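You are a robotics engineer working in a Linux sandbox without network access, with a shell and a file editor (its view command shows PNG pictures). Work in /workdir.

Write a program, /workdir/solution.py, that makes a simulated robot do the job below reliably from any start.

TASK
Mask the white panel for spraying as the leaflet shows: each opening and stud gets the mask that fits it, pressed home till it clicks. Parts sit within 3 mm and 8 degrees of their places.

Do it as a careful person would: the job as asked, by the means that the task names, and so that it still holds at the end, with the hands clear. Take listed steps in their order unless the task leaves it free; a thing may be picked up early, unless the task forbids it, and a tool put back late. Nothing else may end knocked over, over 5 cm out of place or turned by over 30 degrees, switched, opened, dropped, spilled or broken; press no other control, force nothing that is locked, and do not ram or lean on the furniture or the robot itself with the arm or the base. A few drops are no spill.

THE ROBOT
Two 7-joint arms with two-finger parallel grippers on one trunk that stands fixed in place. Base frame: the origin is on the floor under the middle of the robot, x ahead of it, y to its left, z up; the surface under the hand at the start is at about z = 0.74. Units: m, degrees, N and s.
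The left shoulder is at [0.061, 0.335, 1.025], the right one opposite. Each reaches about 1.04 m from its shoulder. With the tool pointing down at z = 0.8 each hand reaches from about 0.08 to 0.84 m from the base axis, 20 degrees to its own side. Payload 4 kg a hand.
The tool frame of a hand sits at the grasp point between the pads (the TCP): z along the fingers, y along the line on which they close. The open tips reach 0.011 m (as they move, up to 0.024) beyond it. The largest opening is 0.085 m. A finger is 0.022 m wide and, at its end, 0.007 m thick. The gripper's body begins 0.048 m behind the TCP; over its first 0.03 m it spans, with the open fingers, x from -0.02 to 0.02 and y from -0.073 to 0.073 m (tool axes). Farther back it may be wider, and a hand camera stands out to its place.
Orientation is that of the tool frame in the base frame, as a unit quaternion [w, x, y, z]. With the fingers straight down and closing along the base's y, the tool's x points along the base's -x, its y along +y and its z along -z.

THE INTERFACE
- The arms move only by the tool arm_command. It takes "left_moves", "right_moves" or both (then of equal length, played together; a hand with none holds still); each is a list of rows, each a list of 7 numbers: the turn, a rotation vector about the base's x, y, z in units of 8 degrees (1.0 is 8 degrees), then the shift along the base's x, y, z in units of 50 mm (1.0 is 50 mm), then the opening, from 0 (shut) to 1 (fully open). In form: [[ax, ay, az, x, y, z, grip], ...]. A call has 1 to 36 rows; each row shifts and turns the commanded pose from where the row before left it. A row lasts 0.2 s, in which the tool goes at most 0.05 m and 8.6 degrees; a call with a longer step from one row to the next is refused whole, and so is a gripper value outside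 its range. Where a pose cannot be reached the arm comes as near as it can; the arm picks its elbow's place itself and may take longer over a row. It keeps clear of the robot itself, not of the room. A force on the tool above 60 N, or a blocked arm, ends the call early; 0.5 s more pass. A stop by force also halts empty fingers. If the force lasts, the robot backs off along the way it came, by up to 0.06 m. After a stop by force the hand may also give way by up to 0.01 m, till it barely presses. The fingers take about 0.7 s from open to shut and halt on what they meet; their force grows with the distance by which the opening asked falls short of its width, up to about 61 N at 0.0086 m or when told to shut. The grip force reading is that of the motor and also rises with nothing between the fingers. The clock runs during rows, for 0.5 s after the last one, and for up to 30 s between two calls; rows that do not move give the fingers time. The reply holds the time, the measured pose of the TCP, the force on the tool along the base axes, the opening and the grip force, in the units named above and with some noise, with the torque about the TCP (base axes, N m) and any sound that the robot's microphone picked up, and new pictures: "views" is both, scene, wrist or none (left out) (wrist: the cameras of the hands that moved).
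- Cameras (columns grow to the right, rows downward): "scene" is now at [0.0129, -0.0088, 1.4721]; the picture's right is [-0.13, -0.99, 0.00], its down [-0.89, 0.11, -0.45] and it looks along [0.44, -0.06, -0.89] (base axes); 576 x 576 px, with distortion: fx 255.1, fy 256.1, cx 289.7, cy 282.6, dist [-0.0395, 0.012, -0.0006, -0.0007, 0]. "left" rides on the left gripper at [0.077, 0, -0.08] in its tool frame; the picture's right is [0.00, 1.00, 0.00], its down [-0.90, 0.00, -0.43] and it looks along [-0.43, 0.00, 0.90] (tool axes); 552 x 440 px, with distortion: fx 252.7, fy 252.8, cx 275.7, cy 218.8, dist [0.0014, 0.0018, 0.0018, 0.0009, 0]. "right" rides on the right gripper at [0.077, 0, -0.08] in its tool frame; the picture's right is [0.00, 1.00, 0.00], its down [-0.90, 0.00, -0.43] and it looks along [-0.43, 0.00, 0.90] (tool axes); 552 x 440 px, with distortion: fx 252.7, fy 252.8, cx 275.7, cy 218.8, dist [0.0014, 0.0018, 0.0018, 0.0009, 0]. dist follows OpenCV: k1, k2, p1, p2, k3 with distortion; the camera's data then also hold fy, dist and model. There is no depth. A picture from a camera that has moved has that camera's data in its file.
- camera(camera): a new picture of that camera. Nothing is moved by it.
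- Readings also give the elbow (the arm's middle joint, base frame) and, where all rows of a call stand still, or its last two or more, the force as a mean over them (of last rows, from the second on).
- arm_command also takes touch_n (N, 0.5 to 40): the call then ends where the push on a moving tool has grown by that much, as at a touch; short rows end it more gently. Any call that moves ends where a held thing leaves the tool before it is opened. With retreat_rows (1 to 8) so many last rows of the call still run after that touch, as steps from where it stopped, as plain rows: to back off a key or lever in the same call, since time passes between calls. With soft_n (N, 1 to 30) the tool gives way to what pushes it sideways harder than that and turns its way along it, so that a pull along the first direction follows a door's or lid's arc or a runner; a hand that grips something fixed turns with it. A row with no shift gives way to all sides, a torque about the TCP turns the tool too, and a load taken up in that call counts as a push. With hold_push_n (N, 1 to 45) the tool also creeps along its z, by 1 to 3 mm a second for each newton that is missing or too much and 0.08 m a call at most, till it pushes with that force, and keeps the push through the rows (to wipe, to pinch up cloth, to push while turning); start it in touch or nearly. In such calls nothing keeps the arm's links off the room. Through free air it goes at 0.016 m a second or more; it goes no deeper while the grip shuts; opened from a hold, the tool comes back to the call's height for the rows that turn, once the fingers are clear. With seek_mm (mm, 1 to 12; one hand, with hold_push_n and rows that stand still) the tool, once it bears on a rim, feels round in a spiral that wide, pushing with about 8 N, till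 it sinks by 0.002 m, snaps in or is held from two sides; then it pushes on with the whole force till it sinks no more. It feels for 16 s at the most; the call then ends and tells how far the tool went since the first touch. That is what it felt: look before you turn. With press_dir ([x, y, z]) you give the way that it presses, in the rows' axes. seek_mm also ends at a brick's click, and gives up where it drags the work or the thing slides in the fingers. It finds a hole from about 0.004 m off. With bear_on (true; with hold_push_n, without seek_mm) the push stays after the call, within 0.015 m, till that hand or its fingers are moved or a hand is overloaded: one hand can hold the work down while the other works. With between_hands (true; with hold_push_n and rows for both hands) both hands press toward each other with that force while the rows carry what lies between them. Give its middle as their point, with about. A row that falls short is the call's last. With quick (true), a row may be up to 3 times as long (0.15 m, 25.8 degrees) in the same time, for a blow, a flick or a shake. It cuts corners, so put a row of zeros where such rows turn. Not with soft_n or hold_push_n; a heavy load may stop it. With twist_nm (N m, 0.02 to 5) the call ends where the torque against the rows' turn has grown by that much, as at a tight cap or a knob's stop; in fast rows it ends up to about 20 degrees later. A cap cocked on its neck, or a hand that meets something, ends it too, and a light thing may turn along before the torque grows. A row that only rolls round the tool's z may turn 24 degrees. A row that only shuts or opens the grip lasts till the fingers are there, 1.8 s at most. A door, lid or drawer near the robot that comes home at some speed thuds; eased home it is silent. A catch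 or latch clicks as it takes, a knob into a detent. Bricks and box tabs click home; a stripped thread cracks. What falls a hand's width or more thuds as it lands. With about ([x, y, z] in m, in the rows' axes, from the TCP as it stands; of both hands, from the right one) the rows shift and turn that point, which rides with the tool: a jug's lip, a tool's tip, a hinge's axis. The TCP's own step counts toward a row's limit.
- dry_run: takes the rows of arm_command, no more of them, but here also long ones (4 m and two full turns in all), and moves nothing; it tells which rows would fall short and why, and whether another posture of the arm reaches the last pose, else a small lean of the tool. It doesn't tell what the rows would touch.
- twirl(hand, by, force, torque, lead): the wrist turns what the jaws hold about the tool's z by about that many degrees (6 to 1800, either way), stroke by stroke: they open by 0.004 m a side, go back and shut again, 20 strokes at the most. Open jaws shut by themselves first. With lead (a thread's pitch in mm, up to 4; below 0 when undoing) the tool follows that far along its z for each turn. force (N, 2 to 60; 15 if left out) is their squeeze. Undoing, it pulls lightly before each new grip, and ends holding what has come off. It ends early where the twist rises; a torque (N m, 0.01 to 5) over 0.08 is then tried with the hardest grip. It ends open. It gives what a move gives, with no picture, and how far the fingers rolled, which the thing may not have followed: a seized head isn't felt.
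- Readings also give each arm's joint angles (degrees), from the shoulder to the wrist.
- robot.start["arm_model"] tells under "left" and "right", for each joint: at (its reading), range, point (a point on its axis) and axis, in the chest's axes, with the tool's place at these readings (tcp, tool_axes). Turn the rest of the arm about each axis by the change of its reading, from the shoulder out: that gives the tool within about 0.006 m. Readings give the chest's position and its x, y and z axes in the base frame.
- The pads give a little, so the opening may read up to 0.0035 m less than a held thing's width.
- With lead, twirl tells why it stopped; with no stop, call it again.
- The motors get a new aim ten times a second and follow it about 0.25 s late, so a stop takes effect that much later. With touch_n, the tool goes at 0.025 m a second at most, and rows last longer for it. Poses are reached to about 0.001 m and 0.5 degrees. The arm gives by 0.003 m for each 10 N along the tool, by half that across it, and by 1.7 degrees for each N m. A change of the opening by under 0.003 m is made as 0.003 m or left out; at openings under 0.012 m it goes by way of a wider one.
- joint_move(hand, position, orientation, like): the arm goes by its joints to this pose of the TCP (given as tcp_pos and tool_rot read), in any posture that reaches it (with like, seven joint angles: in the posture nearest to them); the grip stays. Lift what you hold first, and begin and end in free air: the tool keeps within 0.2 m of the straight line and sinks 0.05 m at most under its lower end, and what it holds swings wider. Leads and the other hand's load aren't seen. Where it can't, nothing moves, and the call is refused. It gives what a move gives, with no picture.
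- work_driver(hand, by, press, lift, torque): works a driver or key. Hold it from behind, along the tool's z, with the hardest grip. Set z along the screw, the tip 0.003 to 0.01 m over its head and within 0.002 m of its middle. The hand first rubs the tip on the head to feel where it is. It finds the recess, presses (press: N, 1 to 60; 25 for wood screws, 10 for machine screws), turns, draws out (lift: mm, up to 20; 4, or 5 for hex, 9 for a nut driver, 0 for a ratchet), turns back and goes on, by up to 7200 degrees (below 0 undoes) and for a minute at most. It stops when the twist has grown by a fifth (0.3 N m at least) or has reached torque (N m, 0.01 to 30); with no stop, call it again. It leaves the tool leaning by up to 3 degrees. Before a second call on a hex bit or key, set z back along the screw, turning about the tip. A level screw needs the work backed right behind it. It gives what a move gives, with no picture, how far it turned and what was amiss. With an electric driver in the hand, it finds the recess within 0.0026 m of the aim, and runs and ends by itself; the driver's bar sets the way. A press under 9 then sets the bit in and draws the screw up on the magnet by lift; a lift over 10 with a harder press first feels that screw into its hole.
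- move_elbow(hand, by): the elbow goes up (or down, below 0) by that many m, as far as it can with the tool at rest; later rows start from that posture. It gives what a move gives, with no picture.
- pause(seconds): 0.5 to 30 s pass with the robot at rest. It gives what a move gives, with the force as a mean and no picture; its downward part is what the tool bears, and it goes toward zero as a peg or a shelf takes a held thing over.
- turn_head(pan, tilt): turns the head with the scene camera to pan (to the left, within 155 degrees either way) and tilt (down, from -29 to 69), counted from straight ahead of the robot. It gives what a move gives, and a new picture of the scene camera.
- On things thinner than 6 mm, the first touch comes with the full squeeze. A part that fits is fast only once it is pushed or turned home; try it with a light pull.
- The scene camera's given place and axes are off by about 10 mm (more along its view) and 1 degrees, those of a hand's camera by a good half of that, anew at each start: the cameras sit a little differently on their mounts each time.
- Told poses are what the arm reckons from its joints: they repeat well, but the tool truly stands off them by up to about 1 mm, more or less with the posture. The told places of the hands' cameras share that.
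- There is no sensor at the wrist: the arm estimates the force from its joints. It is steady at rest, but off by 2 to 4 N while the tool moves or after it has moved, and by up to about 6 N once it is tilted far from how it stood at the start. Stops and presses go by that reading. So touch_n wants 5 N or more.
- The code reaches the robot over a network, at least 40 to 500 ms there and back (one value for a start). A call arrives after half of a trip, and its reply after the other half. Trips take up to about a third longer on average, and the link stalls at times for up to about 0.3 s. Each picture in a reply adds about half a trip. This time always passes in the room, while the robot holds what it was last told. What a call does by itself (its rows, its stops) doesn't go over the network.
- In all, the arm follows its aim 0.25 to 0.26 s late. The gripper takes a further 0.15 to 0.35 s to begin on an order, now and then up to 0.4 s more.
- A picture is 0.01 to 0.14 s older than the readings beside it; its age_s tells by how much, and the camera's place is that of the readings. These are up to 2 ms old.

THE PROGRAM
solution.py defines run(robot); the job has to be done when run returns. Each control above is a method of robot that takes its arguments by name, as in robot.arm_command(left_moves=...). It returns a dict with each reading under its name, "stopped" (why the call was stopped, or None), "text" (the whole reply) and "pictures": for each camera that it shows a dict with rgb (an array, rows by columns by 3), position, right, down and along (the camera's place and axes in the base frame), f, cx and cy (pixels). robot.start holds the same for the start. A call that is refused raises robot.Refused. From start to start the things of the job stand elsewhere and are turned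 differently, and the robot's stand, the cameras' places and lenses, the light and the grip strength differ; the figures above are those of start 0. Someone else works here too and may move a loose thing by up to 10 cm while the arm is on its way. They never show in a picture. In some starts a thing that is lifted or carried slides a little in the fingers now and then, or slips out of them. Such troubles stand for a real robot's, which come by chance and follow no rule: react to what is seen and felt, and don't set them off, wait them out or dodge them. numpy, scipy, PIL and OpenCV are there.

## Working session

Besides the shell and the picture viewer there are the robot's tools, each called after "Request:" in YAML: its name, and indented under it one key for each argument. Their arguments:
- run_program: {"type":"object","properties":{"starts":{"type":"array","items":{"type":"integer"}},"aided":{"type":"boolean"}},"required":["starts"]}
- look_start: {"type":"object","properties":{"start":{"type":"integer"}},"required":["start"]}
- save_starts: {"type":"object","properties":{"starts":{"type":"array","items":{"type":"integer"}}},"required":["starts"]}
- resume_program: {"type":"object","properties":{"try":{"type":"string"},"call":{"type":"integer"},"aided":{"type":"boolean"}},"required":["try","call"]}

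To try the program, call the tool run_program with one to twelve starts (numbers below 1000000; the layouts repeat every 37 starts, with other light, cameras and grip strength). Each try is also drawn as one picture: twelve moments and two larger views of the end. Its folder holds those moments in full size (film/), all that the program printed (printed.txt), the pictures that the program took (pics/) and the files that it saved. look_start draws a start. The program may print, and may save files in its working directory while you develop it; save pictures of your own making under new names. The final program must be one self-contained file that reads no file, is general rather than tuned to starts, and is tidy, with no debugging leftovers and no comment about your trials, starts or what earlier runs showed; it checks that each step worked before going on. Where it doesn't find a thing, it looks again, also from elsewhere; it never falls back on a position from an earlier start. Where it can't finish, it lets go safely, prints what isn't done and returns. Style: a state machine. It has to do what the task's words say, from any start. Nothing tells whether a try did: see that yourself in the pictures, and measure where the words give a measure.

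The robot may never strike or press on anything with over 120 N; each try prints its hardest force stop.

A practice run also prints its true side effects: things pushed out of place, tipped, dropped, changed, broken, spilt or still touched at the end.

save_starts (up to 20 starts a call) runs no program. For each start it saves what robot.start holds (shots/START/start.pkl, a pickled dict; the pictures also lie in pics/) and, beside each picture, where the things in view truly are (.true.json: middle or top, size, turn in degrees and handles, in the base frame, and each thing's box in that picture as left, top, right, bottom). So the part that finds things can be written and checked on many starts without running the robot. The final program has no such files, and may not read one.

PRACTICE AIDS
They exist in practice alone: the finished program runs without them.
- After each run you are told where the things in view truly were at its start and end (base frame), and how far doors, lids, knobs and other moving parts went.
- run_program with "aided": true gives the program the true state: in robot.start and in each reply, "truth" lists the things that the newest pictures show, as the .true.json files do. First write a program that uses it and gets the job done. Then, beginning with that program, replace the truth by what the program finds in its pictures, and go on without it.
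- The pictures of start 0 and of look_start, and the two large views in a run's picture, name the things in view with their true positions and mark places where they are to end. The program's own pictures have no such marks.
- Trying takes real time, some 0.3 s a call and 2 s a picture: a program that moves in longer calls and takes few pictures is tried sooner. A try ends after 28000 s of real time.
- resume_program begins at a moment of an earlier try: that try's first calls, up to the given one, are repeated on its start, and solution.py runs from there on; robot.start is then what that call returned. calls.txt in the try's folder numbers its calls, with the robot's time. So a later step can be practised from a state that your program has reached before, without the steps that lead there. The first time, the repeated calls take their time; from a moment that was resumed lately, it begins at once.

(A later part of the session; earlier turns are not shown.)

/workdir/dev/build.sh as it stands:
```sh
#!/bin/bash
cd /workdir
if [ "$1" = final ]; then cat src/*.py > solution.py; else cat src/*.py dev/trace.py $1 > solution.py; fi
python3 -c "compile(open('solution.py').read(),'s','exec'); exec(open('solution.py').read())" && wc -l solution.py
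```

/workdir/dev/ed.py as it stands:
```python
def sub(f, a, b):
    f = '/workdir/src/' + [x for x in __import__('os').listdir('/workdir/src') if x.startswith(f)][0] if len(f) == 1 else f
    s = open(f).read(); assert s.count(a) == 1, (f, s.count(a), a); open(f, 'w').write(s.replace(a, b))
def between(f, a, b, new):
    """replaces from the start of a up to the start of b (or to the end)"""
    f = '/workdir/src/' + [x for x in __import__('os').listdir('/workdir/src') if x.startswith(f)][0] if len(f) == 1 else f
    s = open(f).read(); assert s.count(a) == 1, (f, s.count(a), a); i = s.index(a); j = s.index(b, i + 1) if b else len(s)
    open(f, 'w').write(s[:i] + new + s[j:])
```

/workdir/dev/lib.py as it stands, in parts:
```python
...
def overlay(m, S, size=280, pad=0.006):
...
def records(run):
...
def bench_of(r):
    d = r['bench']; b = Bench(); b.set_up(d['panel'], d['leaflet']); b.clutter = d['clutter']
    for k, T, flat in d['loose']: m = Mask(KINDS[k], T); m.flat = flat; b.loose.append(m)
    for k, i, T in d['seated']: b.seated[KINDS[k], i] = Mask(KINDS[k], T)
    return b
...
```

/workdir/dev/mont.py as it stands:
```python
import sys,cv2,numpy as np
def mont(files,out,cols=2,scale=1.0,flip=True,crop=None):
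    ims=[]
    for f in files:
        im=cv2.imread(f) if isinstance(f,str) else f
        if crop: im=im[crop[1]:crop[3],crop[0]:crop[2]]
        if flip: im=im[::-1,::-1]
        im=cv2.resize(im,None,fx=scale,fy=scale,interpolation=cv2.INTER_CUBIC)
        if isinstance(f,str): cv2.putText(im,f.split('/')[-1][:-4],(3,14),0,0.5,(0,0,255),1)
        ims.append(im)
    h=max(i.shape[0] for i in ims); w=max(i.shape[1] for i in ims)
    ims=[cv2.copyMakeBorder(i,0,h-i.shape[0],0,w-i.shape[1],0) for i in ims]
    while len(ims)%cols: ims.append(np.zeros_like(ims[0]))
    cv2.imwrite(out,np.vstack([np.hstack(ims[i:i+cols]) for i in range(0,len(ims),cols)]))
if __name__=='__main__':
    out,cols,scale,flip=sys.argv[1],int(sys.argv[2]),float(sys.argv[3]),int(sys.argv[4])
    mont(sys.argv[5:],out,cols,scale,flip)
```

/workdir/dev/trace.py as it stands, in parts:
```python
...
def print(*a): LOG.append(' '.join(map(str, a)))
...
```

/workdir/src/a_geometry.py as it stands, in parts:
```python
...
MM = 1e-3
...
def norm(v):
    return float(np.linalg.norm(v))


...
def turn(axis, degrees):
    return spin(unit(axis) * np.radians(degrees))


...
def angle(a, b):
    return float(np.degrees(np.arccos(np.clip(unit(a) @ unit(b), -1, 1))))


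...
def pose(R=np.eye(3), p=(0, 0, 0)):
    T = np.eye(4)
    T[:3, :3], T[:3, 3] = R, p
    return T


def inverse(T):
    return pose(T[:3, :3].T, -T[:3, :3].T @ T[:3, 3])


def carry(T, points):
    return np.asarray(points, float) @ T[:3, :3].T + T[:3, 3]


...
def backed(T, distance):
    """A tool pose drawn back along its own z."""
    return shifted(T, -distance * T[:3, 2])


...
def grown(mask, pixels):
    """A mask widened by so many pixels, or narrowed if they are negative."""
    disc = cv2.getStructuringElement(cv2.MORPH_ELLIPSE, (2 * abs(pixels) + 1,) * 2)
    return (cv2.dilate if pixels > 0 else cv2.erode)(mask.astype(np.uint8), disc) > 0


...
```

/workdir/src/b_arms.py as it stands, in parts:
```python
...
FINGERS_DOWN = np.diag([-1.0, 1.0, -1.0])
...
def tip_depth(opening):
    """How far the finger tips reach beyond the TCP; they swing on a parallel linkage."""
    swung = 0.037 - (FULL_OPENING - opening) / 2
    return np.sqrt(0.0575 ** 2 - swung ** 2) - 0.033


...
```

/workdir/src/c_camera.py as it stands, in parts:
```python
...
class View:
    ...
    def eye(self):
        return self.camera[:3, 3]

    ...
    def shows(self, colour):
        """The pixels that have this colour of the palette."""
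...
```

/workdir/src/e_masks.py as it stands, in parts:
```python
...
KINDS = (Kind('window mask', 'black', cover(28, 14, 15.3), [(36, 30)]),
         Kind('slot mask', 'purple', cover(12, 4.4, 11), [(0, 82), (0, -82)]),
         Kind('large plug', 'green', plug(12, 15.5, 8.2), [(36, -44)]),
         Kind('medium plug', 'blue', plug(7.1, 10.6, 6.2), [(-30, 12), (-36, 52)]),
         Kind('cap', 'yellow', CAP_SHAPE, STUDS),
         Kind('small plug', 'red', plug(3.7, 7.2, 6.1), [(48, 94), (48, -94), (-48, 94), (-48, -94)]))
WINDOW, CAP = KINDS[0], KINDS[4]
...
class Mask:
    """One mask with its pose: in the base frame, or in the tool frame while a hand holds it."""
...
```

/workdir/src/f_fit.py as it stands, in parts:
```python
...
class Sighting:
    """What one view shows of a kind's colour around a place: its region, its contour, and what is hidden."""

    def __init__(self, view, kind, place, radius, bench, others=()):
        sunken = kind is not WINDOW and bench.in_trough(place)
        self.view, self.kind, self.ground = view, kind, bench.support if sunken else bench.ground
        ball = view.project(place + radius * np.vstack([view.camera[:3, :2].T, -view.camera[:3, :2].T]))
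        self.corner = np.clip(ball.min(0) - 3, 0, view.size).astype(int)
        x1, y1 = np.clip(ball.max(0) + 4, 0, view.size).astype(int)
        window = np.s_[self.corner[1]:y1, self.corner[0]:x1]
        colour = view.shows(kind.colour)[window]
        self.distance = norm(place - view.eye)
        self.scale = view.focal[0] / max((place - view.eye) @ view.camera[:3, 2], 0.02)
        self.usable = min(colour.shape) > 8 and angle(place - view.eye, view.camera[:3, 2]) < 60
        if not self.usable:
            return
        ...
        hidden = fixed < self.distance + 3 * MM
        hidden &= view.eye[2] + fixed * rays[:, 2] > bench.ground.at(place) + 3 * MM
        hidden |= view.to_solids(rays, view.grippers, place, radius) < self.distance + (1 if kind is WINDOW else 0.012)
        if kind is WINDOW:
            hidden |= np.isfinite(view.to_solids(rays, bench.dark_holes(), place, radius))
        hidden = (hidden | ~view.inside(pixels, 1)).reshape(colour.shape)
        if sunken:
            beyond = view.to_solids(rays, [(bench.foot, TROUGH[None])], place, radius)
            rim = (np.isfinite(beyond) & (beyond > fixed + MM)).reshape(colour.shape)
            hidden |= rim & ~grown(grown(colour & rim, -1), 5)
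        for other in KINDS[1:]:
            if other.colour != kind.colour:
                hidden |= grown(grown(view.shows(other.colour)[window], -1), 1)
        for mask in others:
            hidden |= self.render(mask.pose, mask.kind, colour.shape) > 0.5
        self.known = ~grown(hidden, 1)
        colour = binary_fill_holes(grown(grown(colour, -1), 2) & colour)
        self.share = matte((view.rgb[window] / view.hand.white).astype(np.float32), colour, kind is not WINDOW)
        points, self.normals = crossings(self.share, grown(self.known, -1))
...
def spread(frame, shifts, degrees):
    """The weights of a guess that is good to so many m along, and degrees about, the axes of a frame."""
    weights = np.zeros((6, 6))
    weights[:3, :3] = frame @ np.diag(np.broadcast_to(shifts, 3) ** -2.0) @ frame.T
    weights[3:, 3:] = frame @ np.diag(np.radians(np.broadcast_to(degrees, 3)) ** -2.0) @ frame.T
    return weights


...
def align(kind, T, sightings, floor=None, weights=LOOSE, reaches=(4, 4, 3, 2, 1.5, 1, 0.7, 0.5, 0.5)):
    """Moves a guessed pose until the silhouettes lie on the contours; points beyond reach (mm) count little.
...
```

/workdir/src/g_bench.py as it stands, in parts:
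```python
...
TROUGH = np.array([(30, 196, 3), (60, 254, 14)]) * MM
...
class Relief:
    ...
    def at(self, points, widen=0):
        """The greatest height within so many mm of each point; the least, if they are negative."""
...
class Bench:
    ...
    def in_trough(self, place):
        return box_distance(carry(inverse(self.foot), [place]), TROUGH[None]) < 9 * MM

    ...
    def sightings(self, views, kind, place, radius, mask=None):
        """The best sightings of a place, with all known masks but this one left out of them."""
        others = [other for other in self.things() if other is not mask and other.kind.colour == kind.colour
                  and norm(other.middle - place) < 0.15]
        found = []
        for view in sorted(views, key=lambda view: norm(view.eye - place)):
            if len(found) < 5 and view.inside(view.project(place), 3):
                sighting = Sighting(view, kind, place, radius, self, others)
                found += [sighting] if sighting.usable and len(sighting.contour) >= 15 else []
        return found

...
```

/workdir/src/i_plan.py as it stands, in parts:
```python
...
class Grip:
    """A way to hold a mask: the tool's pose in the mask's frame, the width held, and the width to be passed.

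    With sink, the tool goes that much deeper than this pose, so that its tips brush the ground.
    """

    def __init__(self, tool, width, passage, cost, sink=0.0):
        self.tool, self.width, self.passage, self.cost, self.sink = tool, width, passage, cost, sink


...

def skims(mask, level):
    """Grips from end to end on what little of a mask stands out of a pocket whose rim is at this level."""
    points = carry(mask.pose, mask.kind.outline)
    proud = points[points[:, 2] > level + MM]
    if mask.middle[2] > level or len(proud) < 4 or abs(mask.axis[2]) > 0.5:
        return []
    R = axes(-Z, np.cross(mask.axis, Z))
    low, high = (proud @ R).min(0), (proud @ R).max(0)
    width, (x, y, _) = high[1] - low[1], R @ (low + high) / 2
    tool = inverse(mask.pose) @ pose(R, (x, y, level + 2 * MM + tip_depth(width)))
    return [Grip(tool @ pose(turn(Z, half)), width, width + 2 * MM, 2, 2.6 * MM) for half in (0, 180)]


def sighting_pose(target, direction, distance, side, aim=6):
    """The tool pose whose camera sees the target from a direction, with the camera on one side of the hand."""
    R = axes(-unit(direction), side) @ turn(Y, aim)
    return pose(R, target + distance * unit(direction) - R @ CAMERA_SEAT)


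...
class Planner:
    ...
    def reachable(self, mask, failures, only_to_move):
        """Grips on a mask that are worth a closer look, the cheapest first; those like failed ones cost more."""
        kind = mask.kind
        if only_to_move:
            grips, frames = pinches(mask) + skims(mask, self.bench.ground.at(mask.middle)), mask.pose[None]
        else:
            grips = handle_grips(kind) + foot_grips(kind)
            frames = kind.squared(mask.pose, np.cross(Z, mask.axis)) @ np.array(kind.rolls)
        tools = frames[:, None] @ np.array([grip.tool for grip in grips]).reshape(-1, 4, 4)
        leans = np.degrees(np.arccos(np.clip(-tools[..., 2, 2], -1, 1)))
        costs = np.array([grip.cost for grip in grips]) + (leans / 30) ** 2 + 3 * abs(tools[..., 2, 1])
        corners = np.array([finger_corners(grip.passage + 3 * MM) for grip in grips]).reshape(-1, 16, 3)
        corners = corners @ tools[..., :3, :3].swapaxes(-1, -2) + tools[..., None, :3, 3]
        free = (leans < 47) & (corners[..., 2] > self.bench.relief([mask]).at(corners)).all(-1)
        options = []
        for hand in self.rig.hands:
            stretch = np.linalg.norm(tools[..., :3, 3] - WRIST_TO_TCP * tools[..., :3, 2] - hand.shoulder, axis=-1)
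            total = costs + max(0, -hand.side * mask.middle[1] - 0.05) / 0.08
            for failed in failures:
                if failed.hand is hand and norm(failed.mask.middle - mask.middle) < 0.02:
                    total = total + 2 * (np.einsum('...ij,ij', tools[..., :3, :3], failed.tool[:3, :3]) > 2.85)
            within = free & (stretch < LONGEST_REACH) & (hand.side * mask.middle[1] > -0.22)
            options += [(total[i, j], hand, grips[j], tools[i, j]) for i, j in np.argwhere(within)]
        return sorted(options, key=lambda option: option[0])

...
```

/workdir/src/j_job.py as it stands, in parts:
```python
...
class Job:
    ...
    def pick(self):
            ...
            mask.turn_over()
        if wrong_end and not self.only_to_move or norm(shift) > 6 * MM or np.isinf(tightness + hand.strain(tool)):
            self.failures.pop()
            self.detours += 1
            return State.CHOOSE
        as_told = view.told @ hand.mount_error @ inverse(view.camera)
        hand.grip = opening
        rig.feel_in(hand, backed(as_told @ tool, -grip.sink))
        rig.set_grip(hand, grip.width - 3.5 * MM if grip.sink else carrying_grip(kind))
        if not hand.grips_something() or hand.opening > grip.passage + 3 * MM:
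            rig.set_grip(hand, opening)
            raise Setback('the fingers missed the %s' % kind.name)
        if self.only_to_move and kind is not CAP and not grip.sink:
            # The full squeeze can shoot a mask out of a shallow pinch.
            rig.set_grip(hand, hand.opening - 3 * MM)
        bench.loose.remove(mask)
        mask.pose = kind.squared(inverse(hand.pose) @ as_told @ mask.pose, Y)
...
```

```bash
cd /workdir; cat dev/ed.py; python3 - <<'E'
import sys; sys.path.insert(0,'dev')
from ed import *
between('i', 'def skims(mask, level):', 'def sighting_pose', '''def scoops(mask, bench):
    """Grips from flange to top on a mask that lies sunk in the trough; the finger at its roomier end goes deeper."""
    width, sink = mask.kind.top, 12 * MM
    x, y, z = carry(inverse(bench.foot) @ mask.pose, Z * width / 2)
    (middle_x, middle_y, _), rim = TROUGH.mean(0), TROUGH[1, 2]
    if z > rim or not bench.in_trough(mask.middle):
        return []
    roll = np.clip(1.3 * (carry(inverse(bench.foot), mask.middle)[1] - middle_y) / MM, -14, 14)
    tips = pose(turn(X, roll) @ FINGERS_DOWN, (middle_x + (x - middle_x) / 4, y, rim - 4.5 * MM))
    tool = inverse(mask.pose) @ bench.foot @ backed(tips, tip_depth(width) + sink)
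    return [Grip(tool @ pose(turn(Z, half)), width, width + 2 * MM, 2, sink) for half in (0, 180)]


''')
sub('i', "skims(mask, self.bench.ground.at(mask.middle))", "scoops(mask, self.bench)")
sub('i', "With sink, the tool goes that much deeper than this pose, so that its tips brush the ground.", "With sink, the tool goes that much deeper than this pose, into a pocket.")
sub('j', "grip.width - 3.5 * MM if grip.sink", "grip.width - 2 * MM if grip.sink")
E
grep -n "def scoops" -A14 src/i_plan.py; dev/build.sh dev/pocket.py
```

```text
def sub(f, a, b):
    f = '/workdir/src/' + [x for x in __import__('os').listdir('/workdir/src') if x.startswith(f)][0] if len(f) == 1 else f
    s = open(f).read(); assert s.count(a) == 1, (f, s.count(a), a); open(f, 'w').write(s.replace(a, b))
def between(f, a, b, new):
    """replaces from the start of a up to the start of b (or to the end)"""
    f = '/workdir/src/' + [x for x in __import__('os').listdir('/workdir/src') if x.startswith(f)][0] if len(f) == 1 else f
    s = open(f).read(); assert s.count(a) == 1, (f, s.count(a), a); i = s.index(a); j = s.index(b, i + 1) if b else len(s)
    open(f, 'w').write(s[:i] + new + s[j:])
98:def scoops(mask, bench):
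99-    """Grips from flange to top on a mask that lies sunk in the trough; the finger at its roomier end goes deeper."""
100-    width, sink = mask.kind.top, 12 * MM
101-    x, y, z = carry(inverse(bench.foot) @ mask.pose, Z * width / 2)
102-    (middle_x, middle_y, _), rim = TROUGH.mean(0), TROUGH[1, 2]
103-    if z > rim or not bench.in_trough(mask.middle):
104-        return []
105-    roll = np.clip(1.3 * (carry(inverse(bench.foot), mask.middle)[1] - middle_y) / MM, -14, 14)
106-    tips = pose(turn(X, roll) @ FINGERS_DOWN, (middle_x + (x - middle_x) / 4, y, rim - 4.5 * MM))
107-    tool = inverse(mask.pose) @ bench.foot @ backed(tips, tip_depth(width) + sink)
108-    return [Grip(tool @ pose(turn(Z, half)), width, width + 2 * MM, 2, sink) for half in (0, 180)]
109-
110-
111-def sighting_pose(target, direction, distance, side, aim=6):
112-    """The tool pose whose camera sees the target from a direction, with the camera on one side of the hand."""
2366 solution.py
```

```bash
cd /workdir; sed -i "s/^rng = .*/rng = np.random.default_rng()/" dev/pocket.py; dev/build.sh dev/pocket.py
```

```text
2366 solution.py
```

Request:
run_program:
  starts: [23,60,97]
  aided: true

```text
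start 23: the program ran to its end; ended at 407 s after 233 calls; force stops 0; side effects: none; picture: runs/045_start23/film.png
truly, at the start (base frame, m): window mask middle [0.474, 0.317, 0.755], turned 97.0 degrees; slot mask middle [0.45, 0.233, 0.748], turned 117.0 degrees; slot mask middle [0.464, 0.164, 0.748], turned -161.0 degrees; large masking plug middle [0.531, -0.04, 0.757], turned 176.0 degrees; medium masking plug middle [0.713, -0.278, 0.749], turned 18.0 degrees; medium masking plug middle [0.467, -0.31, 0.749], turned 152.0 degrees; masking cap middle [0.515, -0.341, 0.746], turned 139.0 degrees; masking cap middle [0.679, -0.332, 0.746], turned 13.0 degrees; masking cap middle [0.475, -0.167, 0.746], turned 77.0 degrees; small masking plug middle [0.76, 0.278, 0.747], turned -19.0 degrees; small masking plug middle [0.712, -0.084, 0.747], turned 95.0 degrees; small masking plug middle [0.675, 0.216, 0.75], turned 180.0 degrees; small masking plug middle [0.591, 0.144, 0.747], turned 164.0 degrees; sample cover middle [0.535, 0.46, 0.755], turned 0.0 degrees; brown mailer right inner wall middle [0.415, 0.543, 0.741], turned to 0.0 degrees (shut 90.0, open 0.0); brown mailer right wall top middle [0.415, 0.575, 0.741], turned to 0.0 degrees (shut 90.0, open 0.0)
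truly, at the end (base frame, m): window mask middle [0.474, 0.317, 0.755], turned 97.0 degrees; slot mask middle [0.45, 0.233, 0.748], turned 117.0 degrees; slot mask middle [0.464, 0.164, 0.748], turned -161.0 degrees; large masking plug middle [0.531, -0.04, 0.757], turned 176.0 degrees; medium masking plug middle [0.713, -0.278, 0.749], turned 18.0 degrees; medium masking plug middle [0.467, -0.31, 0.749], turned 152.0 degrees; masking cap middle [0.515, -0.341, 0.746], turned 139.0 degrees; masking cap middle [0.679, -0.332, 0.746], turned 13.0 degrees; masking cap middle [0.475, -0.167, 0.746], turned 77.0 degrees; small masking plug middle [0.76, 0.278, 0.747], turned -19.0 degrees; small masking plug middle [0.668, 0.212, 0.75], turned -32.0 degrees; small masking plug middle [0.591, 0.144, 0.747], turned 164.0 degrees; sample cover middle [0.535, 0.46, 0.755], turned 0.0 degrees; retaining ring middle [0.54, -0.41, 0.748], turned 90.0 degrees; brown mailer right inner wall middle [0.415, 0.543, 0.741], turned to 0.0 degrees (shut 90.0, open 0.0); air cap middle [0.54, -0.49, 0.758], turned -90.0 degrees
truly, parts that move: brown mailer right inner wall turns from 90 (shut) to 0 (open) degrees: 0 at the start, 0 to 0 on the way, 0 at the end; brown mailer right wall top turns from 90 (shut) to 0 (open) degrees: 0 at the start, 0 to 0 on the way, 0 at the end
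[0 0s] LOCATE 
ROUND 1 [ 50 215  10] [-0.2  1.  -0. ]
   sink 0.012 move True
[19 20s] PICK red [ 50 215  10] tilt 92 left cost 2.9 lean 13 pitch 79 w 24 gap 4.0 MOVE 
   LIFTED 25.2 14.0
[27 45s] SET_DOWN left open 25.2 pitch 79
[31 55s] PICK red [-160   -1    8] tilt 92 left cost 0.2 lean 2 pitch 90 w 14 gap 4.0 
[44 82s] SURVEY 
ROUND 2 [ 52 243  14] [ 0.1 -0.9 -0.3]
   sink 0.0 move True
[63 108s] PICK red [ 52 243  14] tilt 108 left cost 1.4 lean 0 pitch 108 w 13 gap 4.0 MOVE 
   LIFTED 14.1 15.0
[72 132s] SET_DOWN left open 14.1 pitch 107
[76 141s] PICK red [-161    0    8] tilt 92 left cost 0.2 lean 2 pitch 90 w 14 gap 4.0 
[87 164s] SURVEY 
ROUND 3 [ 45 215  10] [ 0.5  0.8 -0. ]
   sink 0.012 move True
[106 185s] PICK red [ 45 215  10] tilt 92 left cost 2.8 lean 13 pitch 81 w 24 gap 4.0 MOVE 
   LIFTED 26.4 19.4
[113 208s] SET_DOWN left open 26.4 pitch 81
[117 216s] PICK red [-160    0    8] tilt 92 left cost 0.2 lean 2 pitch 90 w 14 gap 4.0 
[128 237s] SURVEY 
ROUND 4 [ 40 207  15] [ 0.2  0.9 -0.4]
   sink 0.0 move True
[147 258s] PICK red [ 40 207  15] tilt 113 left cost 0.8 lean 0 pitch 113 w 14 gap 4.0 MOVE 
    stopped: stopped in row 2 (left hand): the held thing left the tool; the commanded pose is now the measured one
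pick: the fingers missed the small plug
[155 280s] RECOVER 
[157 282s] SURVEY 
ROUND 5 [ 42 210  10] [ 0.6  0.8 -0. ]
   sink 0.012 move True
[176 303s] PICK red [ 42 210  10] tilt 92 left cost 2.9 lean 14 pitch 80 w 24 gap 4.0 MOVE 
    stopped: stopped in row 4 (left hand): the held thing left the tool; the commanded pose is now the measured one
pick: the small plug slipped as it was lifted
[184 326s] RECOVER left open 21.9 pitch 81
[186 329s] SURVEY 
ROUND 6 [ 43 207  12] [0.7 0.6 0.3]
   sink 0.0 move True
[205 352s] PICK red [ 43 207  12] tilt 70 left cost 2.3 lean 24 pitch 48 w 12 gap 4.0 MOVE 
pick: the fingers missed the small plug
[211 372s] RECOVER 
[213 374s] SURVEY 
[232 395s] FINISH

start 60: the program ran to its end; ended at 451 s after 231 calls; force stops 0; side effects: none; picture: runs/045_start60/film.png
truly, at the start (base frame, m): window mask middle [0.474, 0.317, 0.755], turned 97.0 degrees; slot mask middle [0.45, 0.234, 0.748], turned 117.0 degrees; slot mask middle [0.464, 0.165, 0.748], turned -161.0 degrees; large masking plug middle [0.531, -0.04, 0.757], turned 176.0 degrees; medium masking plug middle [0.713, -0.278, 0.749], turned 18.0 degrees; medium masking plug middle [0.467, -0.31, 0.749], turned 152.0 degrees; masking cap middle [0.515, -0.341, 0.746], turned 139.0 degrees; masking cap middle [0.679, -0.331, 0.746], turned 13.0 degrees; masking cap middle [0.475, -0.167, 0.746], turned 77.0 degrees; small masking plug middle [0.76, 0.279, 0.747], turned -19.0 degrees; small masking plug middle [0.675, 0.216, 0.75], turned 180.0 degrees; small masking plug middle [0.591, 0.144, 0.747], turned 164.0 degrees; sample cover middle [0.535, 0.46, 0.755], turned 0.0 degrees
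truly, at the end (base frame, m): window mask middle [0.474, 0.317, 0.755], turned 97.0 degrees; slot mask middle [0.45, 0.234, 0.748], turned 117.0 degrees; slot mask middle [0.464, 0.165, 0.748], turned -161.0 degrees; large masking plug middle [0.531, -0.04, 0.757], turned 176.0 degrees; medium masking plug middle [0.713, -0.278, 0.749], turned 18.0 degrees; medium masking plug middle [0.467, -0.31, 0.749], turned 152.0 degrees; masking cap middle [0.515, -0.341, 0.746], turned 139.0 degrees; masking cap middle [0.679, -0.331, 0.746], turned 13.0 degrees; masking cap middle [0.475, -0.167, 0.746], turned 77.0 degrees; small masking plug middle [0.76, 0.279, 0.747], turned -19.0 degrees; small masking plug middle [0.668, 0.218, 0.75], turned 1.0 degrees; small masking plug middle [0.591, 0.144, 0.747], turned 164.0 degrees; sample cover middle [0.535, 0.46, 0.755], turned 0.0 degrees; retaining ring middle [0.54, -0.41, 0.748], turned 90.0 degrees; brown mailer right inner wall middle [0.415, 0.543, 0.741], turned to 0.0 degrees (shut 90.0, open 0.0); air cap middle [0.54, -0.49, 0.758], turned -90.0 degrees
truly, parts that move: brown mailer right inner wall turns from 90 (shut) to 0 (open) degrees: 0 at the start, 0 to 0 on the way, 0 at the end; brown mailer right wall top turns from 90 (shut) to 0 (open) degrees: 0 at the start, 0 to 0 on the way, 0 at the end
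[0 0s] LOCATE 
ROUND 1 [ 50 215  10] [-0.2  1.  -0. ]
   sink 0.012 move True
[19 24s] PICK red [ 50 215  10] tilt 92 left cost 2.8 lean 13 pitch 79 w 24 gap 4.0 MOVE 
   LIFTED 26.0 15.0
[27 50s] SET_DOWN left open 26.0 pitch 79
[31 61s] PICK red [-160    0    8] tilt 92 left cost 0.2 lean 2 pitch 90 w 14 gap 4.0 
[42 82s] SURVEY 
ROUND 2 [ 41 219  10] [-0.3  0.9 -0. ]
   sink 0.012 move True
[61 108s] PICK red [ 41 219  10] tilt 92 left cost 2.5 lean 8 pitch 84 w 24 gap 4.0 MOVE 
    stopped: stopped in row 10 (left hand): the force on the tool changed by as much as was asked; the commanded pose now lies on the row's line, as f
pick: the fingers missed the small plug
[70 135s] RECOVER 
[72 137s] SURVEY 
ROUND 3 [ 44 220  10] [-0.3  0.9 -0. ]
   sink 0.012 move True
[91 164s] PICK red [ 44 220  10] tilt 92 left cost 4.4 lean 7 pitch 85 w 24 gap 4.0 MOVE 
   LIFTED 25.6 14.8
[99 189s] SET_DOWN left open 25.6 pitch 84
[103 200s] PICK red [-160    0    8] tilt 92 left cost 0.2 lean 2 pitch 90 w 14 gap 4.0 
[114 223s] SURVEY 
ROUND 4 [ 47 208  14] [-0.6  0.7 -0.3]
   sink 0.012 move True
[133 248s] PICK red [ 47 208  14] tilt 106 left cost 2.9 lean 14 pitch 95 w 24 gap 4.0 MOVE 
    stopped: stopped in row 9 (left hand): the force on the tool changed by as much as was asked; the commanded pose now lies on the row's line, as fa
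pick: the fingers met something on their way in
[139 271s] RECOVER 
[141 273s] SURVEY 
ROUND 5 [ 50 208  10] [-0.6  0.8 -0. ]
   sink 0.012 move True
[160 301s] PICK red [ 50 208  10] tilt 92 left cost 4.9 lean 14 pitch 81 w 24 gap 4.0 MOVE 
   LIFTED 25.2 10.9
[168 326s] SET_DOWN left open 25.2 pitch 81
[172 336s] PICK red [-160    0    8] tilt 92 left cost 0.2 lean 2 pitch 90 w 14 gap 4.0 
[183 356s] SURVEY 
ROUND 6 [ 46 220  10] [ 0.1 -1.  -0. ]
   sink 0.012 move True
[202 385s] PICK red [ 46 220  10] tilt 92 left cost 2.4 lean 7 pitch 99 w 24 gap 4.0 MOVE 
pick: the fingers missed the small plug
[209 409s] RECOVER 
[211 412s] SURVEY 
[230 439s] FINISH

start 97: the program ran to its end; ended at 450 s after 231 calls; force stops 0; side effects: none; picture: runs/045_start97/film.png
truly, at the start (base frame, m): window mask middle [0.474, 0.317, 0.755], turned 97.0 degrees; slot mask middle [0.45, 0.234, 0.748], turned 117.0 degrees; slot mask middle [0.464, 0.165, 0.748], turned -161.0 degrees; large masking plug middle [0.531, -0.04, 0.757], turned 176.0 degrees; medium masking plug middle [0.713, -0.278, 0.749], turned 18.0 degrees; medium masking plug middle [0.467, -0.31, 0.749], turned 152.0 degrees; masking cap middle [0.515, -0.341, 0.746], turned 139.0 degrees; masking cap middle [0.679, -0.331, 0.746], turned 13.0 degrees; masking cap middle [0.475, -0.167, 0.746], turned 77.0 degrees; small masking plug middle [0.76, 0.279, 0.747], turned -19.0 degrees; small masking plug middle [0.712, -0.083, 0.747], turned 95.0 degrees; small masking plug middle [0.675, 0.216, 0.75], turned 180.0 degrees; small masking plug middle [0.591, 0.144, 0.747], turned 164.0 degrees; retaining ring middle [0.54, -0.41, 0.748], turned 90.0 degrees; sample cover middle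 [0.535, 0.46, 0.755], turned 0.0 degrees; clogged nozzle middle [0.65, -0.437, 0.762], turned 90.0 degrees
truly, at the end (base frame, m): window mask middle [0.474, 0.317, 0.755], turned 97.0 degrees; slot mask middle [0.45, 0.234, 0.748], turned 117.0 degrees; slot mask middle [0.464, 0.165, 0.748], turned -161.0 degrees; large masking plug middle [0.448, -0.076, 0.757], turned -170.0 degrees; medium masking plug middle [0.713, -0.278, 0.749], turned 18.0 degrees; medium masking plug middle [0.467, -0.31, 0.749], turned 152.0 degrees; masking cap middle [0.515, -0.341, 0.746], turned 139.0 degrees; masking cap middle [0.679, -0.331, 0.746], turned 13.0 degrees; masking cap middle [0.475, -0.167, 0.746], turned 77.0 degrees; small masking plug middle [0.76, 0.279, 0.747], turned -19.0 degrees; small masking plug middle [0.493, 0.0, 0.747], turned 91.0 degrees; small masking plug middle [0.591, 0.144, 0.747], turned 164.0 degrees; sample cover middle [0.535, 0.46, 0.755], turned 0.0 degrees; retaining ring middle [0.54, -0.41, 0.748], turned 90.0 degrees; brown mailer right inner wall middle [0.415, 0.543, 0.741], turned to 0.0 degrees (shut 90.0, open 0.0); air cap middle [0.54, -0.49, 0.758], turned -90.0 degrees
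truly, parts that move: brown mailer right inner wall turns from 90 (shut) to 0 (open) degrees: 0 at the start, 0 to 0 on the way, 0 at the end; brown mailer right wall top turns from 90 (shut) to 0 (open) degrees: 0 at the start, 0 to 0 on the way, 0 at the end
[0 0s] LOCATE 
ROUND 1 [ 51 215  10] [-0.2  1.  -0. ]
   sink 0.012 move True
[20 24s] PICK red [ 51 215  10] tilt 92 left cost 2.9 lean 13 pitch 79 w 24 gap 4.0 MOVE 
   LIFTED 25.499999999999996 19.3
[28 51s] SET_DOWN left open 25.5 pitch 79
[32 61s] PICK red [-161    0    8] tilt 92 left cost 0.2 lean 2 pitch 90 w 14 gap 4.0 
[43 82s] SURVEY 
ROUND 2 [ 42 213  10] [-0.  1. -0.]
   sink 0.012 move True
[62 105s] PICK red [ 42 213  10] tilt 92 left cost 2.9 lean 14 pitch 78 w 24 gap 4.0 MOVE 
   LIFTED 24.7 9.9
[70 131s] SET_DOWN left open 24.7 pitch 77
[74 141s] PICK red [-160    0    8] tilt 92 left cost 0.2 lean 2 pitch 90 w 14 gap 4.0 
[86 167s] SURVEY 
ROUND 3 [ 49 242  15] [-0.4 -0.9 -0. ]
   sink 0.0 move True
[105 194s] PICK red [ 49 242  15] tilt 92 left cost 6.1 lean 12 pitch 93 w 33 gap 4.0 MOVE 
pick: the fingers missed the small plug
[113 218s] RECOVER 
[115 220s] SURVEY 
ROUND 4 [ 50 235  10] [-0.4 -0.9 -0. ]
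   sink 0.012 move True
[134 245s] PICK red [ 50 235  10] tilt 92 left cost 2.9 lean 13 pitch 80 w 24 gap 4.0 MOVE 
   LIFTED 26.2 24.3
[142 270s] SET_DOWN left open 26.2 pitch 80
[146 280s] PICK red [-160    1    8] tilt 92 left cost 0.2 lean 2 pitch 90 w 14 gap 4.0 
[157 300s] SURVEY 
ROUND 5 [ 53 235  10] [-0. -1. -0.]
   sink 0.012 move True
[176 328s] PICK red [ 53 235  10] tilt 92 left cost 2.8 lean 12 pitch 79 w 24 gap 4.0 MOVE 
   LIFTED 24.7 12.9
[184 354s] SET_DOWN left open 24.7 pitch 79
[188 364s] PICK red [-159    0    8] tilt 92 left cost 0.2 lean 2 pitch 90 w 14 gap 4.0 
[199 384s] SURVEY 
ROUND 6 [ 49 232  10] [-0.2 -1.  -0. ]
   sink 0.012 move True
[218 412s] PICK red [ 49 232  10] tilt 92 left cost 2.5 lean 8 pitch 83 w 24 gap 4.0 MOVE 
   LIFTED 25.499999999999996 19.3
[226 437s] SET_DOWN left open 25.5 pitch 83
[230 447s] FINISH
```

```bash
cd /workdir; python3 - <<'E'
import sys; sys.path.insert(0,'dev')
from ed import *
between('i', 'def scoops(mask, bench):', 'def sighting_pose', '''def scoops(mask, bench):
    """Grips from flange to top on a mask that lies sunk in the trough.

    Near one of its ends only one finger fits in. The hand is then rolled, so that this one backs the handle or
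    levers it up by the nose, while the other comes along the rim.
    """
    width, sink, rim = mask.kind.top, 12 * MM, np.append(TROUGH.mean(0)[:2], TROUGH[1, 2])
    x, y, z = carry(inverse(bench.foot) @ mask.pose, Z * width / 2) - rim
    if z > 0 or not bench.in_trough(mask.middle):
        return []
    roll, y = (14 * np.sign(y), y) if abs(y) > 4.5 * MM else (0, y / 2)
    tips = pose(turn(X, roll) @ FINGERS_DOWN, rim + (x / 4, y, -4.5 * MM))
    tool = inverse(mask.pose) @ bench.foot @ backed(tips, tip_depth(width) + sink)
    return [Grip(tool @ pose(turn(Z, half)), width, width + 2 * MM, 2, sink) for half in (0, 180)]


''')
E
python3 dev/pockfit.py 036_start45 025_start8 038_start23 045_start23 045_start60 045_start97
```

```text
036_start45 0 locate red [ 45. 204.  13.] s0.84 flat0 err [ 1.1 -0.2 -0.7] -1
036_start45 413 close red [ 41. 205.  13.] s0.80 flat0 err [-2.4  0.5 -0.3] -3
025_start8 0 locate red [ 45. 204.  13.] s0.85 flat0 err [ 0.2  0.1 -0.8] -0
025_start8 364 close red [ 44. 204.  13.] s0.88 flat0 err [-0.9  0.6 -0.8] -0
038_start23 0 locate red [ 50. 215.  10.] s0.83 flat1 err [ 0.1 -1.1 -1.2] -0
038_start23 19 close red [ 50. 215.  10.] s0.84 flat0 err [-0.1 -0.8 -1.2] -0
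038_start23 32 close red [ 49. 215.  13.] s0.89 flat0 err [-2.2 -0.5  2.1] 11
038_start23 50 close red [ 53. 215.  13.] s0.86 flat0 err [0.2 0.5 2.4] 13
045_start23 0 locate red [ 50. 215.  10.] s0.83 flat1 err [ 0.2 -1.2 -1.1] -0
045_start23 19 close red [ 50. 215.  10.] s0.84 flat0 err [-0.1 -1.1 -1.1] -0
045_start23 44 survey red [ 52. 243.  14.] s0.83 flat0 err [-0.1 -0.3 -0.6] -0
045_start23 63 close red [ 52. 243.  14.] s0.89 flat0 err [-0.2 -0.  -0.7] -1
045_start23 87 survey red [ 45. 215.  10.] s0.85 flat1 err [-0.5  0.2 -1.1] -0
045_start23 106 close red [ 44. 215.  10.] s0.88 flat0 err [-5.9 -1.2 -1.1] -0
045_start23 128 survey red [ 40. 207.  15.] s0.81 flat0 err [-0.4 -0.1  0.5] 5
045_start23 147 close red [ 40. 207.  15.] s0.87 flat0 err [-2.2 -4.4  4. ] 18
045_start23 157 survey red [ 42. 210.  10.] s0.82 flat1 err [-0.7 -0.9 -1.1] -1
045_start23 176 close red [ 41. 210.  10.] s0.81 flat0 err [-3.4  1.8 -3.1] 15
045_start23 186 survey red [ 43. 207.  12.] s0.82 flat0 err [-1.  -0.9 -0.6] -7
045_start23 205 close red [ 43. 207.  12.] s0.88 flat0 err [-0.4 -4.8  1.4] -22
045_start23 213 survey red [ 43. 212.  10.] s0.81 flat1 err [-0.6 -0.2 -1.1] -1
045_start60 0 locate red [ 50. 215.  10.] s0.84 flat1 err [ 1.4 -0.9 -1. ] -0
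045_start60 19 close red [ 50. 215.  10.] s0.86 flat0 err [ 1.2 -0.7 -1. ] -0
045_start60 42 survey red [ 41. 219.  10.] s0.86 flat1 err [ 1.4 -0.1 -1. ] -0
045_start60 61 close red [ 41. 219.  10.] s0.80 flat0 err [-0.9 -0.9 -1. ] -0
045_start60 72 survey red [ 44. 220.  10.] s0.88 flat1 err [ 1.4 -0.5 -1. ] -0
045_start60 91 close red [ 43. 220.  10.] s0.85 flat0 err [-6.3  3.7 -1. ] -0
045_start60 114 survey red [ 47. 208.  14.] s0.83 flat0 err [1.2 0.1 0.1] 3
045_start60 133 close red [ 48. 208.  14.] s0.82 flat0 err [-0.3 -0.6  1.2] 5
045_start60 141 survey red [ 50. 208.  10.] s0.83 flat1 err [ 1.6 -0.7 -2.9] -10
045_start60 160 close red [ 47. 209.  10.] s0.83 flat0 err [-2.  -7.4 -1. ] -0
045_start60 183 survey red [ 46. 220.  10.] s0.88 flat1 err [ 0.8 -0.6 -1. ] -1
045_start60 202 close red [ 46. 220.  10.] s0.91 flat0 err [-1.3 -0.4 -1. ] -1
045_start60 211 survey red [ 43. 218.  10.] s0.87 flat1 err [ 1.  -0.3 -1. ] -0
045_start97 0 locate red [ 51. 215.  10.] s0.80 flat1 err [ 0.3 -0.1 -1. ] -0
045_start97 20 close red [ 50. 215.  10.] s0.85 flat0 err [ 0.   0.1 -1.1] -0
045_start97 43 survey red [ 42. 213.  10.] s0.85 flat1 err [ 0.2  0.2 -1. ] -0
045_start97 62 close red [ 42. 214.  10.] s0.85 flat0 err [-8.1 -1.7 -1.1] -0
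045_start97 86 survey red [ 49. 242.  15.] s0.81 flat1 err [-0.9  1.   0.6] -14
045_start97 105 close red [ 50. 241.  15.] s0.86 flat0 err [-0.4  7.3  4.6] -0
045_start97 115 survey red [ 50. 235.  10.] s0.81 flat1 err [-0.2  0.7 -1. ] -0
045_start97 134 close red [ 50. 235.  10.] s0.89 flat0 err [-0.4 -6.5 -5.1] -14
045_start97 157 survey red [ 53. 235.  10.] s0.83 flat1 err [ 0.6  0.4 -1. ] -0
045_start97 176 close red [ 53. 235.  10.] s0.92 flat0 err [ 2.3 -6.4 -5.1] -14
045_start97 199 survey red [ 49. 232.  10.] s0.83 flat1 err [-0.1  0.3 -1.1] -0
045_start97 218 close red [ 49. 231.  10.] s0.84 flat0 err [-1.2 -9.7 -5.1] -14
```

```bash
cd /workdir; cat > /tmp/pv.py <<'E'
import sys; sys.path.insert(0,'/workdir/dev')
from lib import *
ims=[]
for run,call in (('036_start45',413),('025_start8',364),('045_start60',61),('045_start23',19)):
    r=[r for r in records(run) if r['call']==call and r['state']=='pick'][0]; b=bench_of(r)
    m=Mask(KINDS[r['mask'][0]],r['mask'][1]); own=min(b.loose,key=lambda o:norm(o.middle-m.middle))
    S=b.sightings(r['views'][:1],m.kind,m.middle,m.kind.radius+12*MM,own); t=0.1 if r['mask'][2] else 3
    s=align(m.kind,m.pose,S,b.floor,spread(np.eye(3),4*MM,(t,t,15)))
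    ims+=overlay(m,S,420)+overlay(s,S,420)
    print((s.middle-m.middle)/MM, angle(s.axis,m.axis))
mont(ims,'/tmp/a.png',4,1,False)
E
python3 /tmp/pv.py
```

```text
[-3.3693  0.731  -0.0904] 0.5106227145651783
[-1.1951  0.4183 -0.0297] 0.4923643978468718
[-0.2272  0.1961 -0.0016] 0.4121576145223602
[-0.3008  0.0945 -0.013 ] 0.5362746380868918
```

View /tmp/a.png

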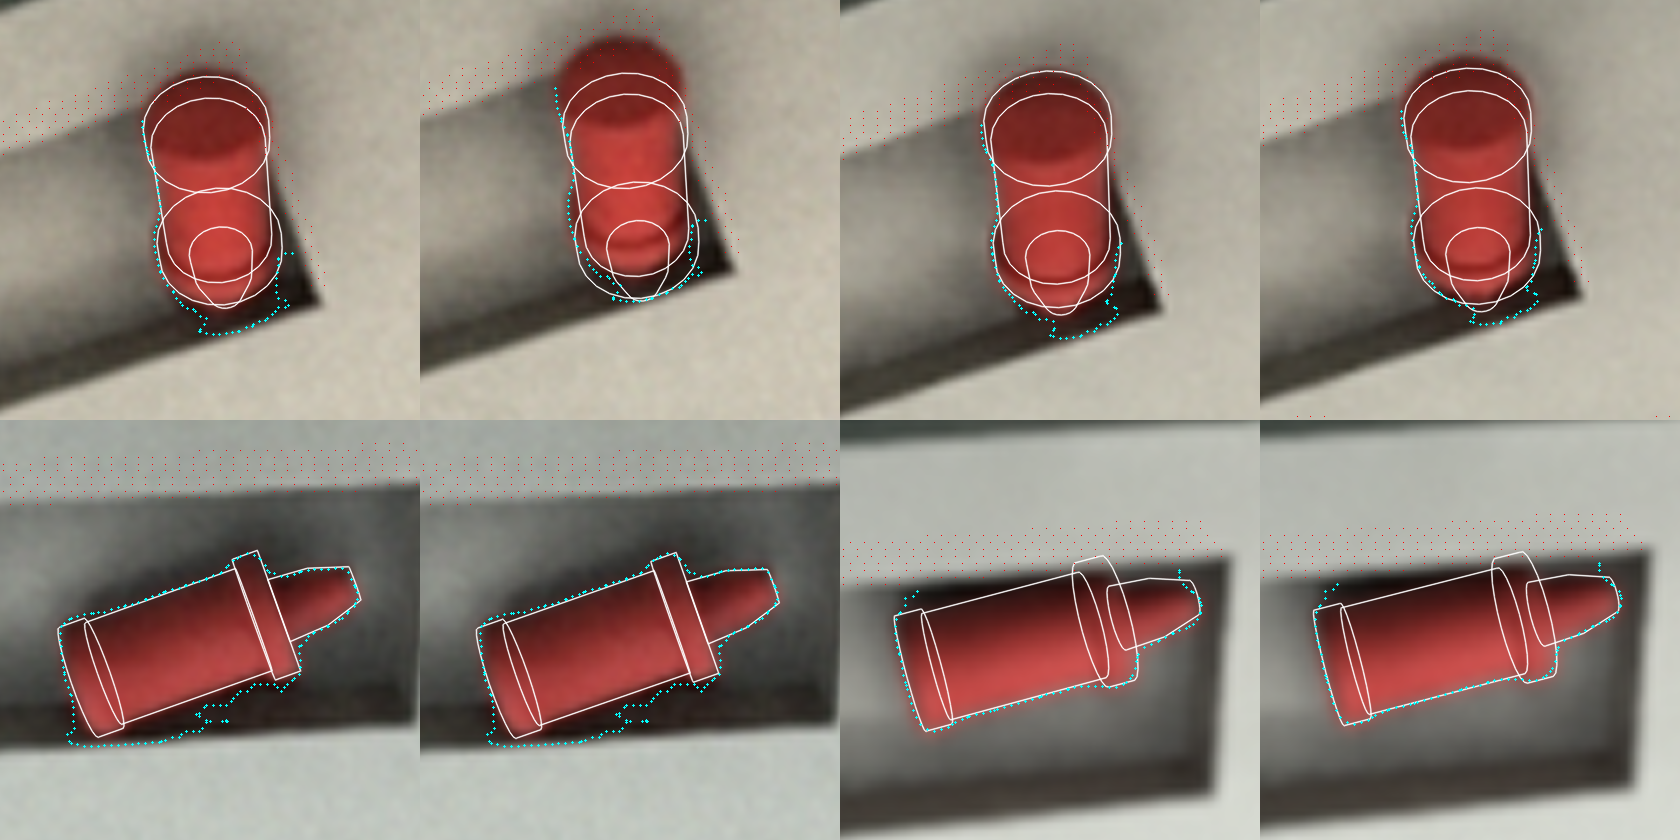

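```bash
cd /workdir; cat > /tmp/pv.py <<'E'
import sys; sys.path.insert(0,'/workdir/dev')
from lib import *
ims=[]
for run,call in (('036_start45',413),('025_start8',364)):
    r=[r for r in records(run) if r['call']==call and r['state']=='pick'][0]; b=bench_of(r)
    m=Mask(KINDS[r['mask'][0]],r['mask'][1]); own=min(b.loose,key=lambda o:norm(o.middle-m.middle))
    s=b.sightings(r['views'][:1],m.kind,m.middle,m.kind.radius+12*MM,own)[0]
    h,w=s.share.shape; x,y=s.corner; v=s.view
    v.shows('red')
    for a in (v.rgb[y:y+h,x:x+w,::-1], cv2.applyColorMap(v.classes[y:y+h,x:x+w]*28,cv2.COLORMAP_JET), np.dstack([s.share*255]*3), np.dstack([s.known*255]*3)):
        ims.append(cv2.resize(a.astype(np.uint8),(400,400),interpolation=cv2.INTER_NEAREST))
mont(ims,'/tmp/a.png',4,1,False)
E
python3 /tmp/pv.py
```

```text
(no output)
```

View /tmp/a.png

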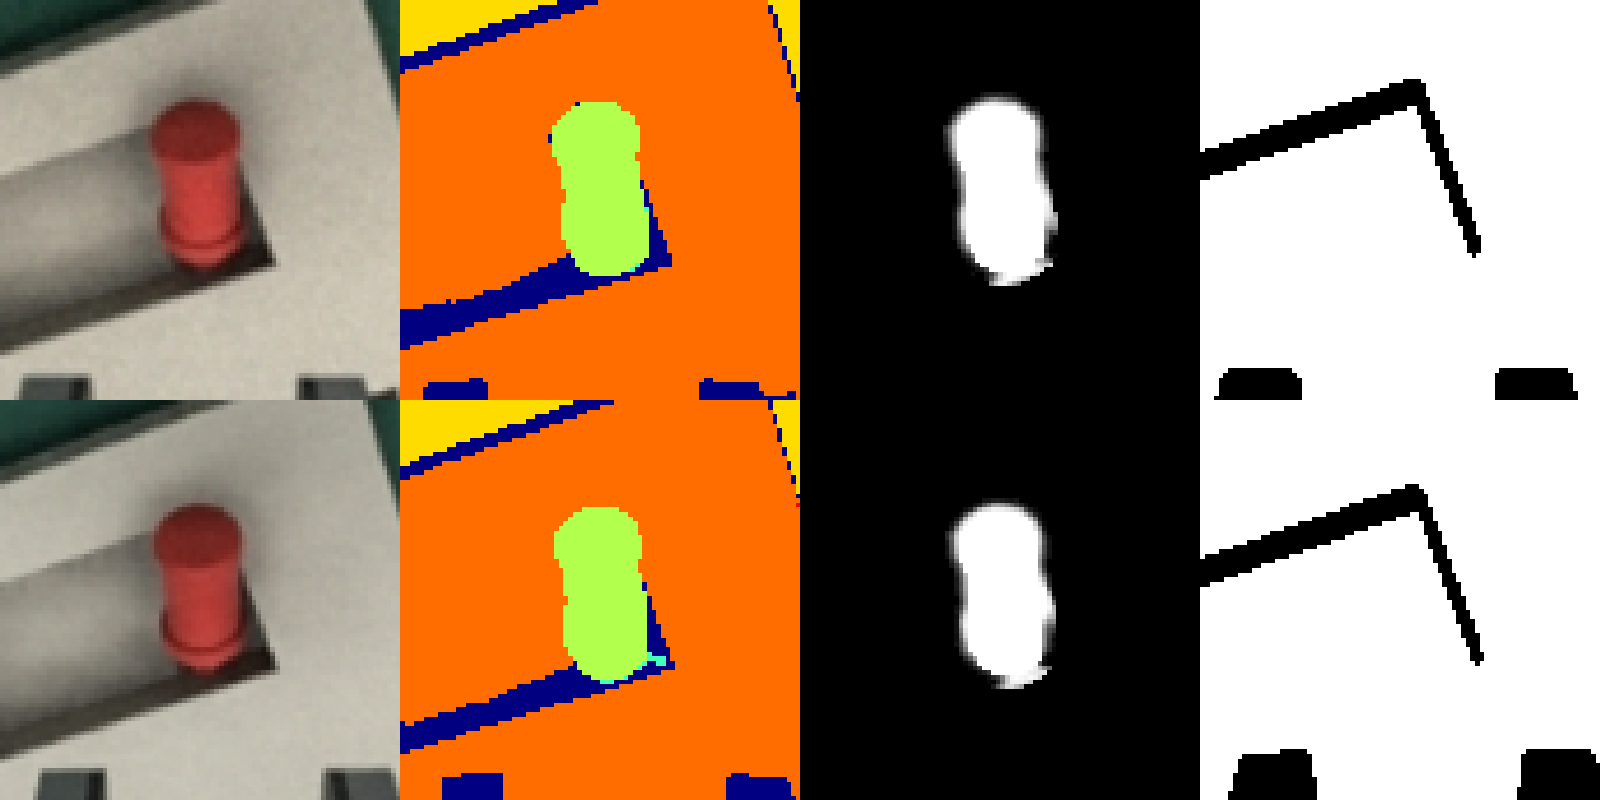

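```bash
cd /workdir; python3 - <<'E'
import sys; sys.path.insert(0,'dev')
from ed import *
sub('f', '''    """What one view shows of a kind's colour around a place: its region, its contour, and what is hidden."""

    def __init__(self, view, kind, place, radius, bench, others=()):
        sunken = kind is not WINDOW and bench.in_trough(place)
''', '''    """What one view shows of a kind's colour around a place: its region, its contour, and what is hidden.

    Other masks of that colour count as hiding it, and so does the trough's rim if the mask may be sunken there.
    """

    def __init__(self, view, kind, place, radius, bench, others, sunken):
''')
sub('f', '''            rim = (np.isfinite(beyond) & (beyond > fixed + MM)).reshape(colour.shape)
            hidden |= rim & ~grown(grown(colour & rim, -1), 5)
''', '''            hidden |= (np.isfinite(beyond) & (beyond > fixed + MM)).reshape(colour.shape)
''')
sub('g', '''        found = []
        for view in sorted(views''', '''        sunken = kind is not WINDOW and self.in_trough(place) and (mask is None or mask.flat)
        found = []
        for view in sorted(views''')
sub('g', "radius, self, others)", "radius, self, others, sunken)")
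E
sed -i 's/own=min(b.loose,key=lambda o:norm(o.middle-m.middle))$/own=min(b.loose,key=lambda o:norm(o.middle-m.middle)); own.flat=r["mask"][2]/' dev/pockfit.py
python3 dev/pockfit.py 036_start45 025_start8 045_start23 045_start60 | grep -v survey; grep -n "Sighting(" dev/*.py | grep -v final | head
```

```text
036_start45 0 locate red [ 45. 204.  13.] s0.84 flat0 err [ 1.1 -0.2 -0.7] -1
036_start45 413 close red [ 45. 204.  13.] s0.87 flat0 err [ 1.6 -0.5 -0.4] -2
025_start8 0 locate red [ 45. 204.  13.] s0.85 flat0 err [ 0.2  0.1 -0.8] -0
025_start8 364 close red [ 45. 204.  13.] s0.88 flat0 err [ 0.4 -0.2 -0.8] -1
045_start23 0 locate red [ 50. 215.  10.] s0.83 flat1 err [ 0.2 -1.2 -1.1] -0
045_start23 19 close red [ 50. 215.  10.] s0.84 flat0 err [-0.1 -1.1 -1.1] -0
045_start23 63 close red [ 52. 242.  14.] s0.86 flat0 err [ 0.2 -0.7 -0.6] -0
045_start23 106 close red [ 44. 215.  10.] s0.88 flat0 err [-5.9 -1.2 -1.1] -0
045_start23 147 close red [ 40. 206.  15.] s0.86 flat0 err [-2.2 -4.9  4.2] 19
045_start23 176 close red [ 41. 210.  10.] s0.81 flat0 err [-3.4  1.8 -3.1] 15
045_start23 205 close red [ 43. 207.  12.] s0.88 flat0 err [-0.2 -4.8  1.4] -23
045_start60 0 locate red [ 50. 215.  10.] s0.84 flat1 err [ 1.4 -0.9 -1. ] -0
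045_start60 19 close red [ 50. 215.  10.] s0.86 flat0 err [ 1.2 -0.7 -1. ] -0
045_start60 61 close red [ 41. 219.  10.] s0.80 flat0 err [-0.9 -0.9 -1. ] -0
045_start60 91 close red [ 43. 220.  10.] s0.85 flat0 err [-6.3  3.7 -1. ] -0
045_start60 133 close red [ 48. 209.  14.] s0.74 flat0 err [-0.2 -0.6  1.1] 4
045_start60 160 close red [ 47. 209.  10.] s0.83 flat0 err [-2.  -7.4 -1. ] -0
045_start60 202 close red [ 46. 220.  10.] s0.91 flat0 err [-1.3 -0.4 -1. ] -1
dev/f1.py:14:    S=[Sighting(v,k,c,k.radius+0.012,fix,g) for v in vs[:8]]
dev/f2.py:15:            S=[Sighting(views[i],k,c,k.radius+0.012,fix,g) for i in vi if norm(views[i].eye-c)<0.27]
```

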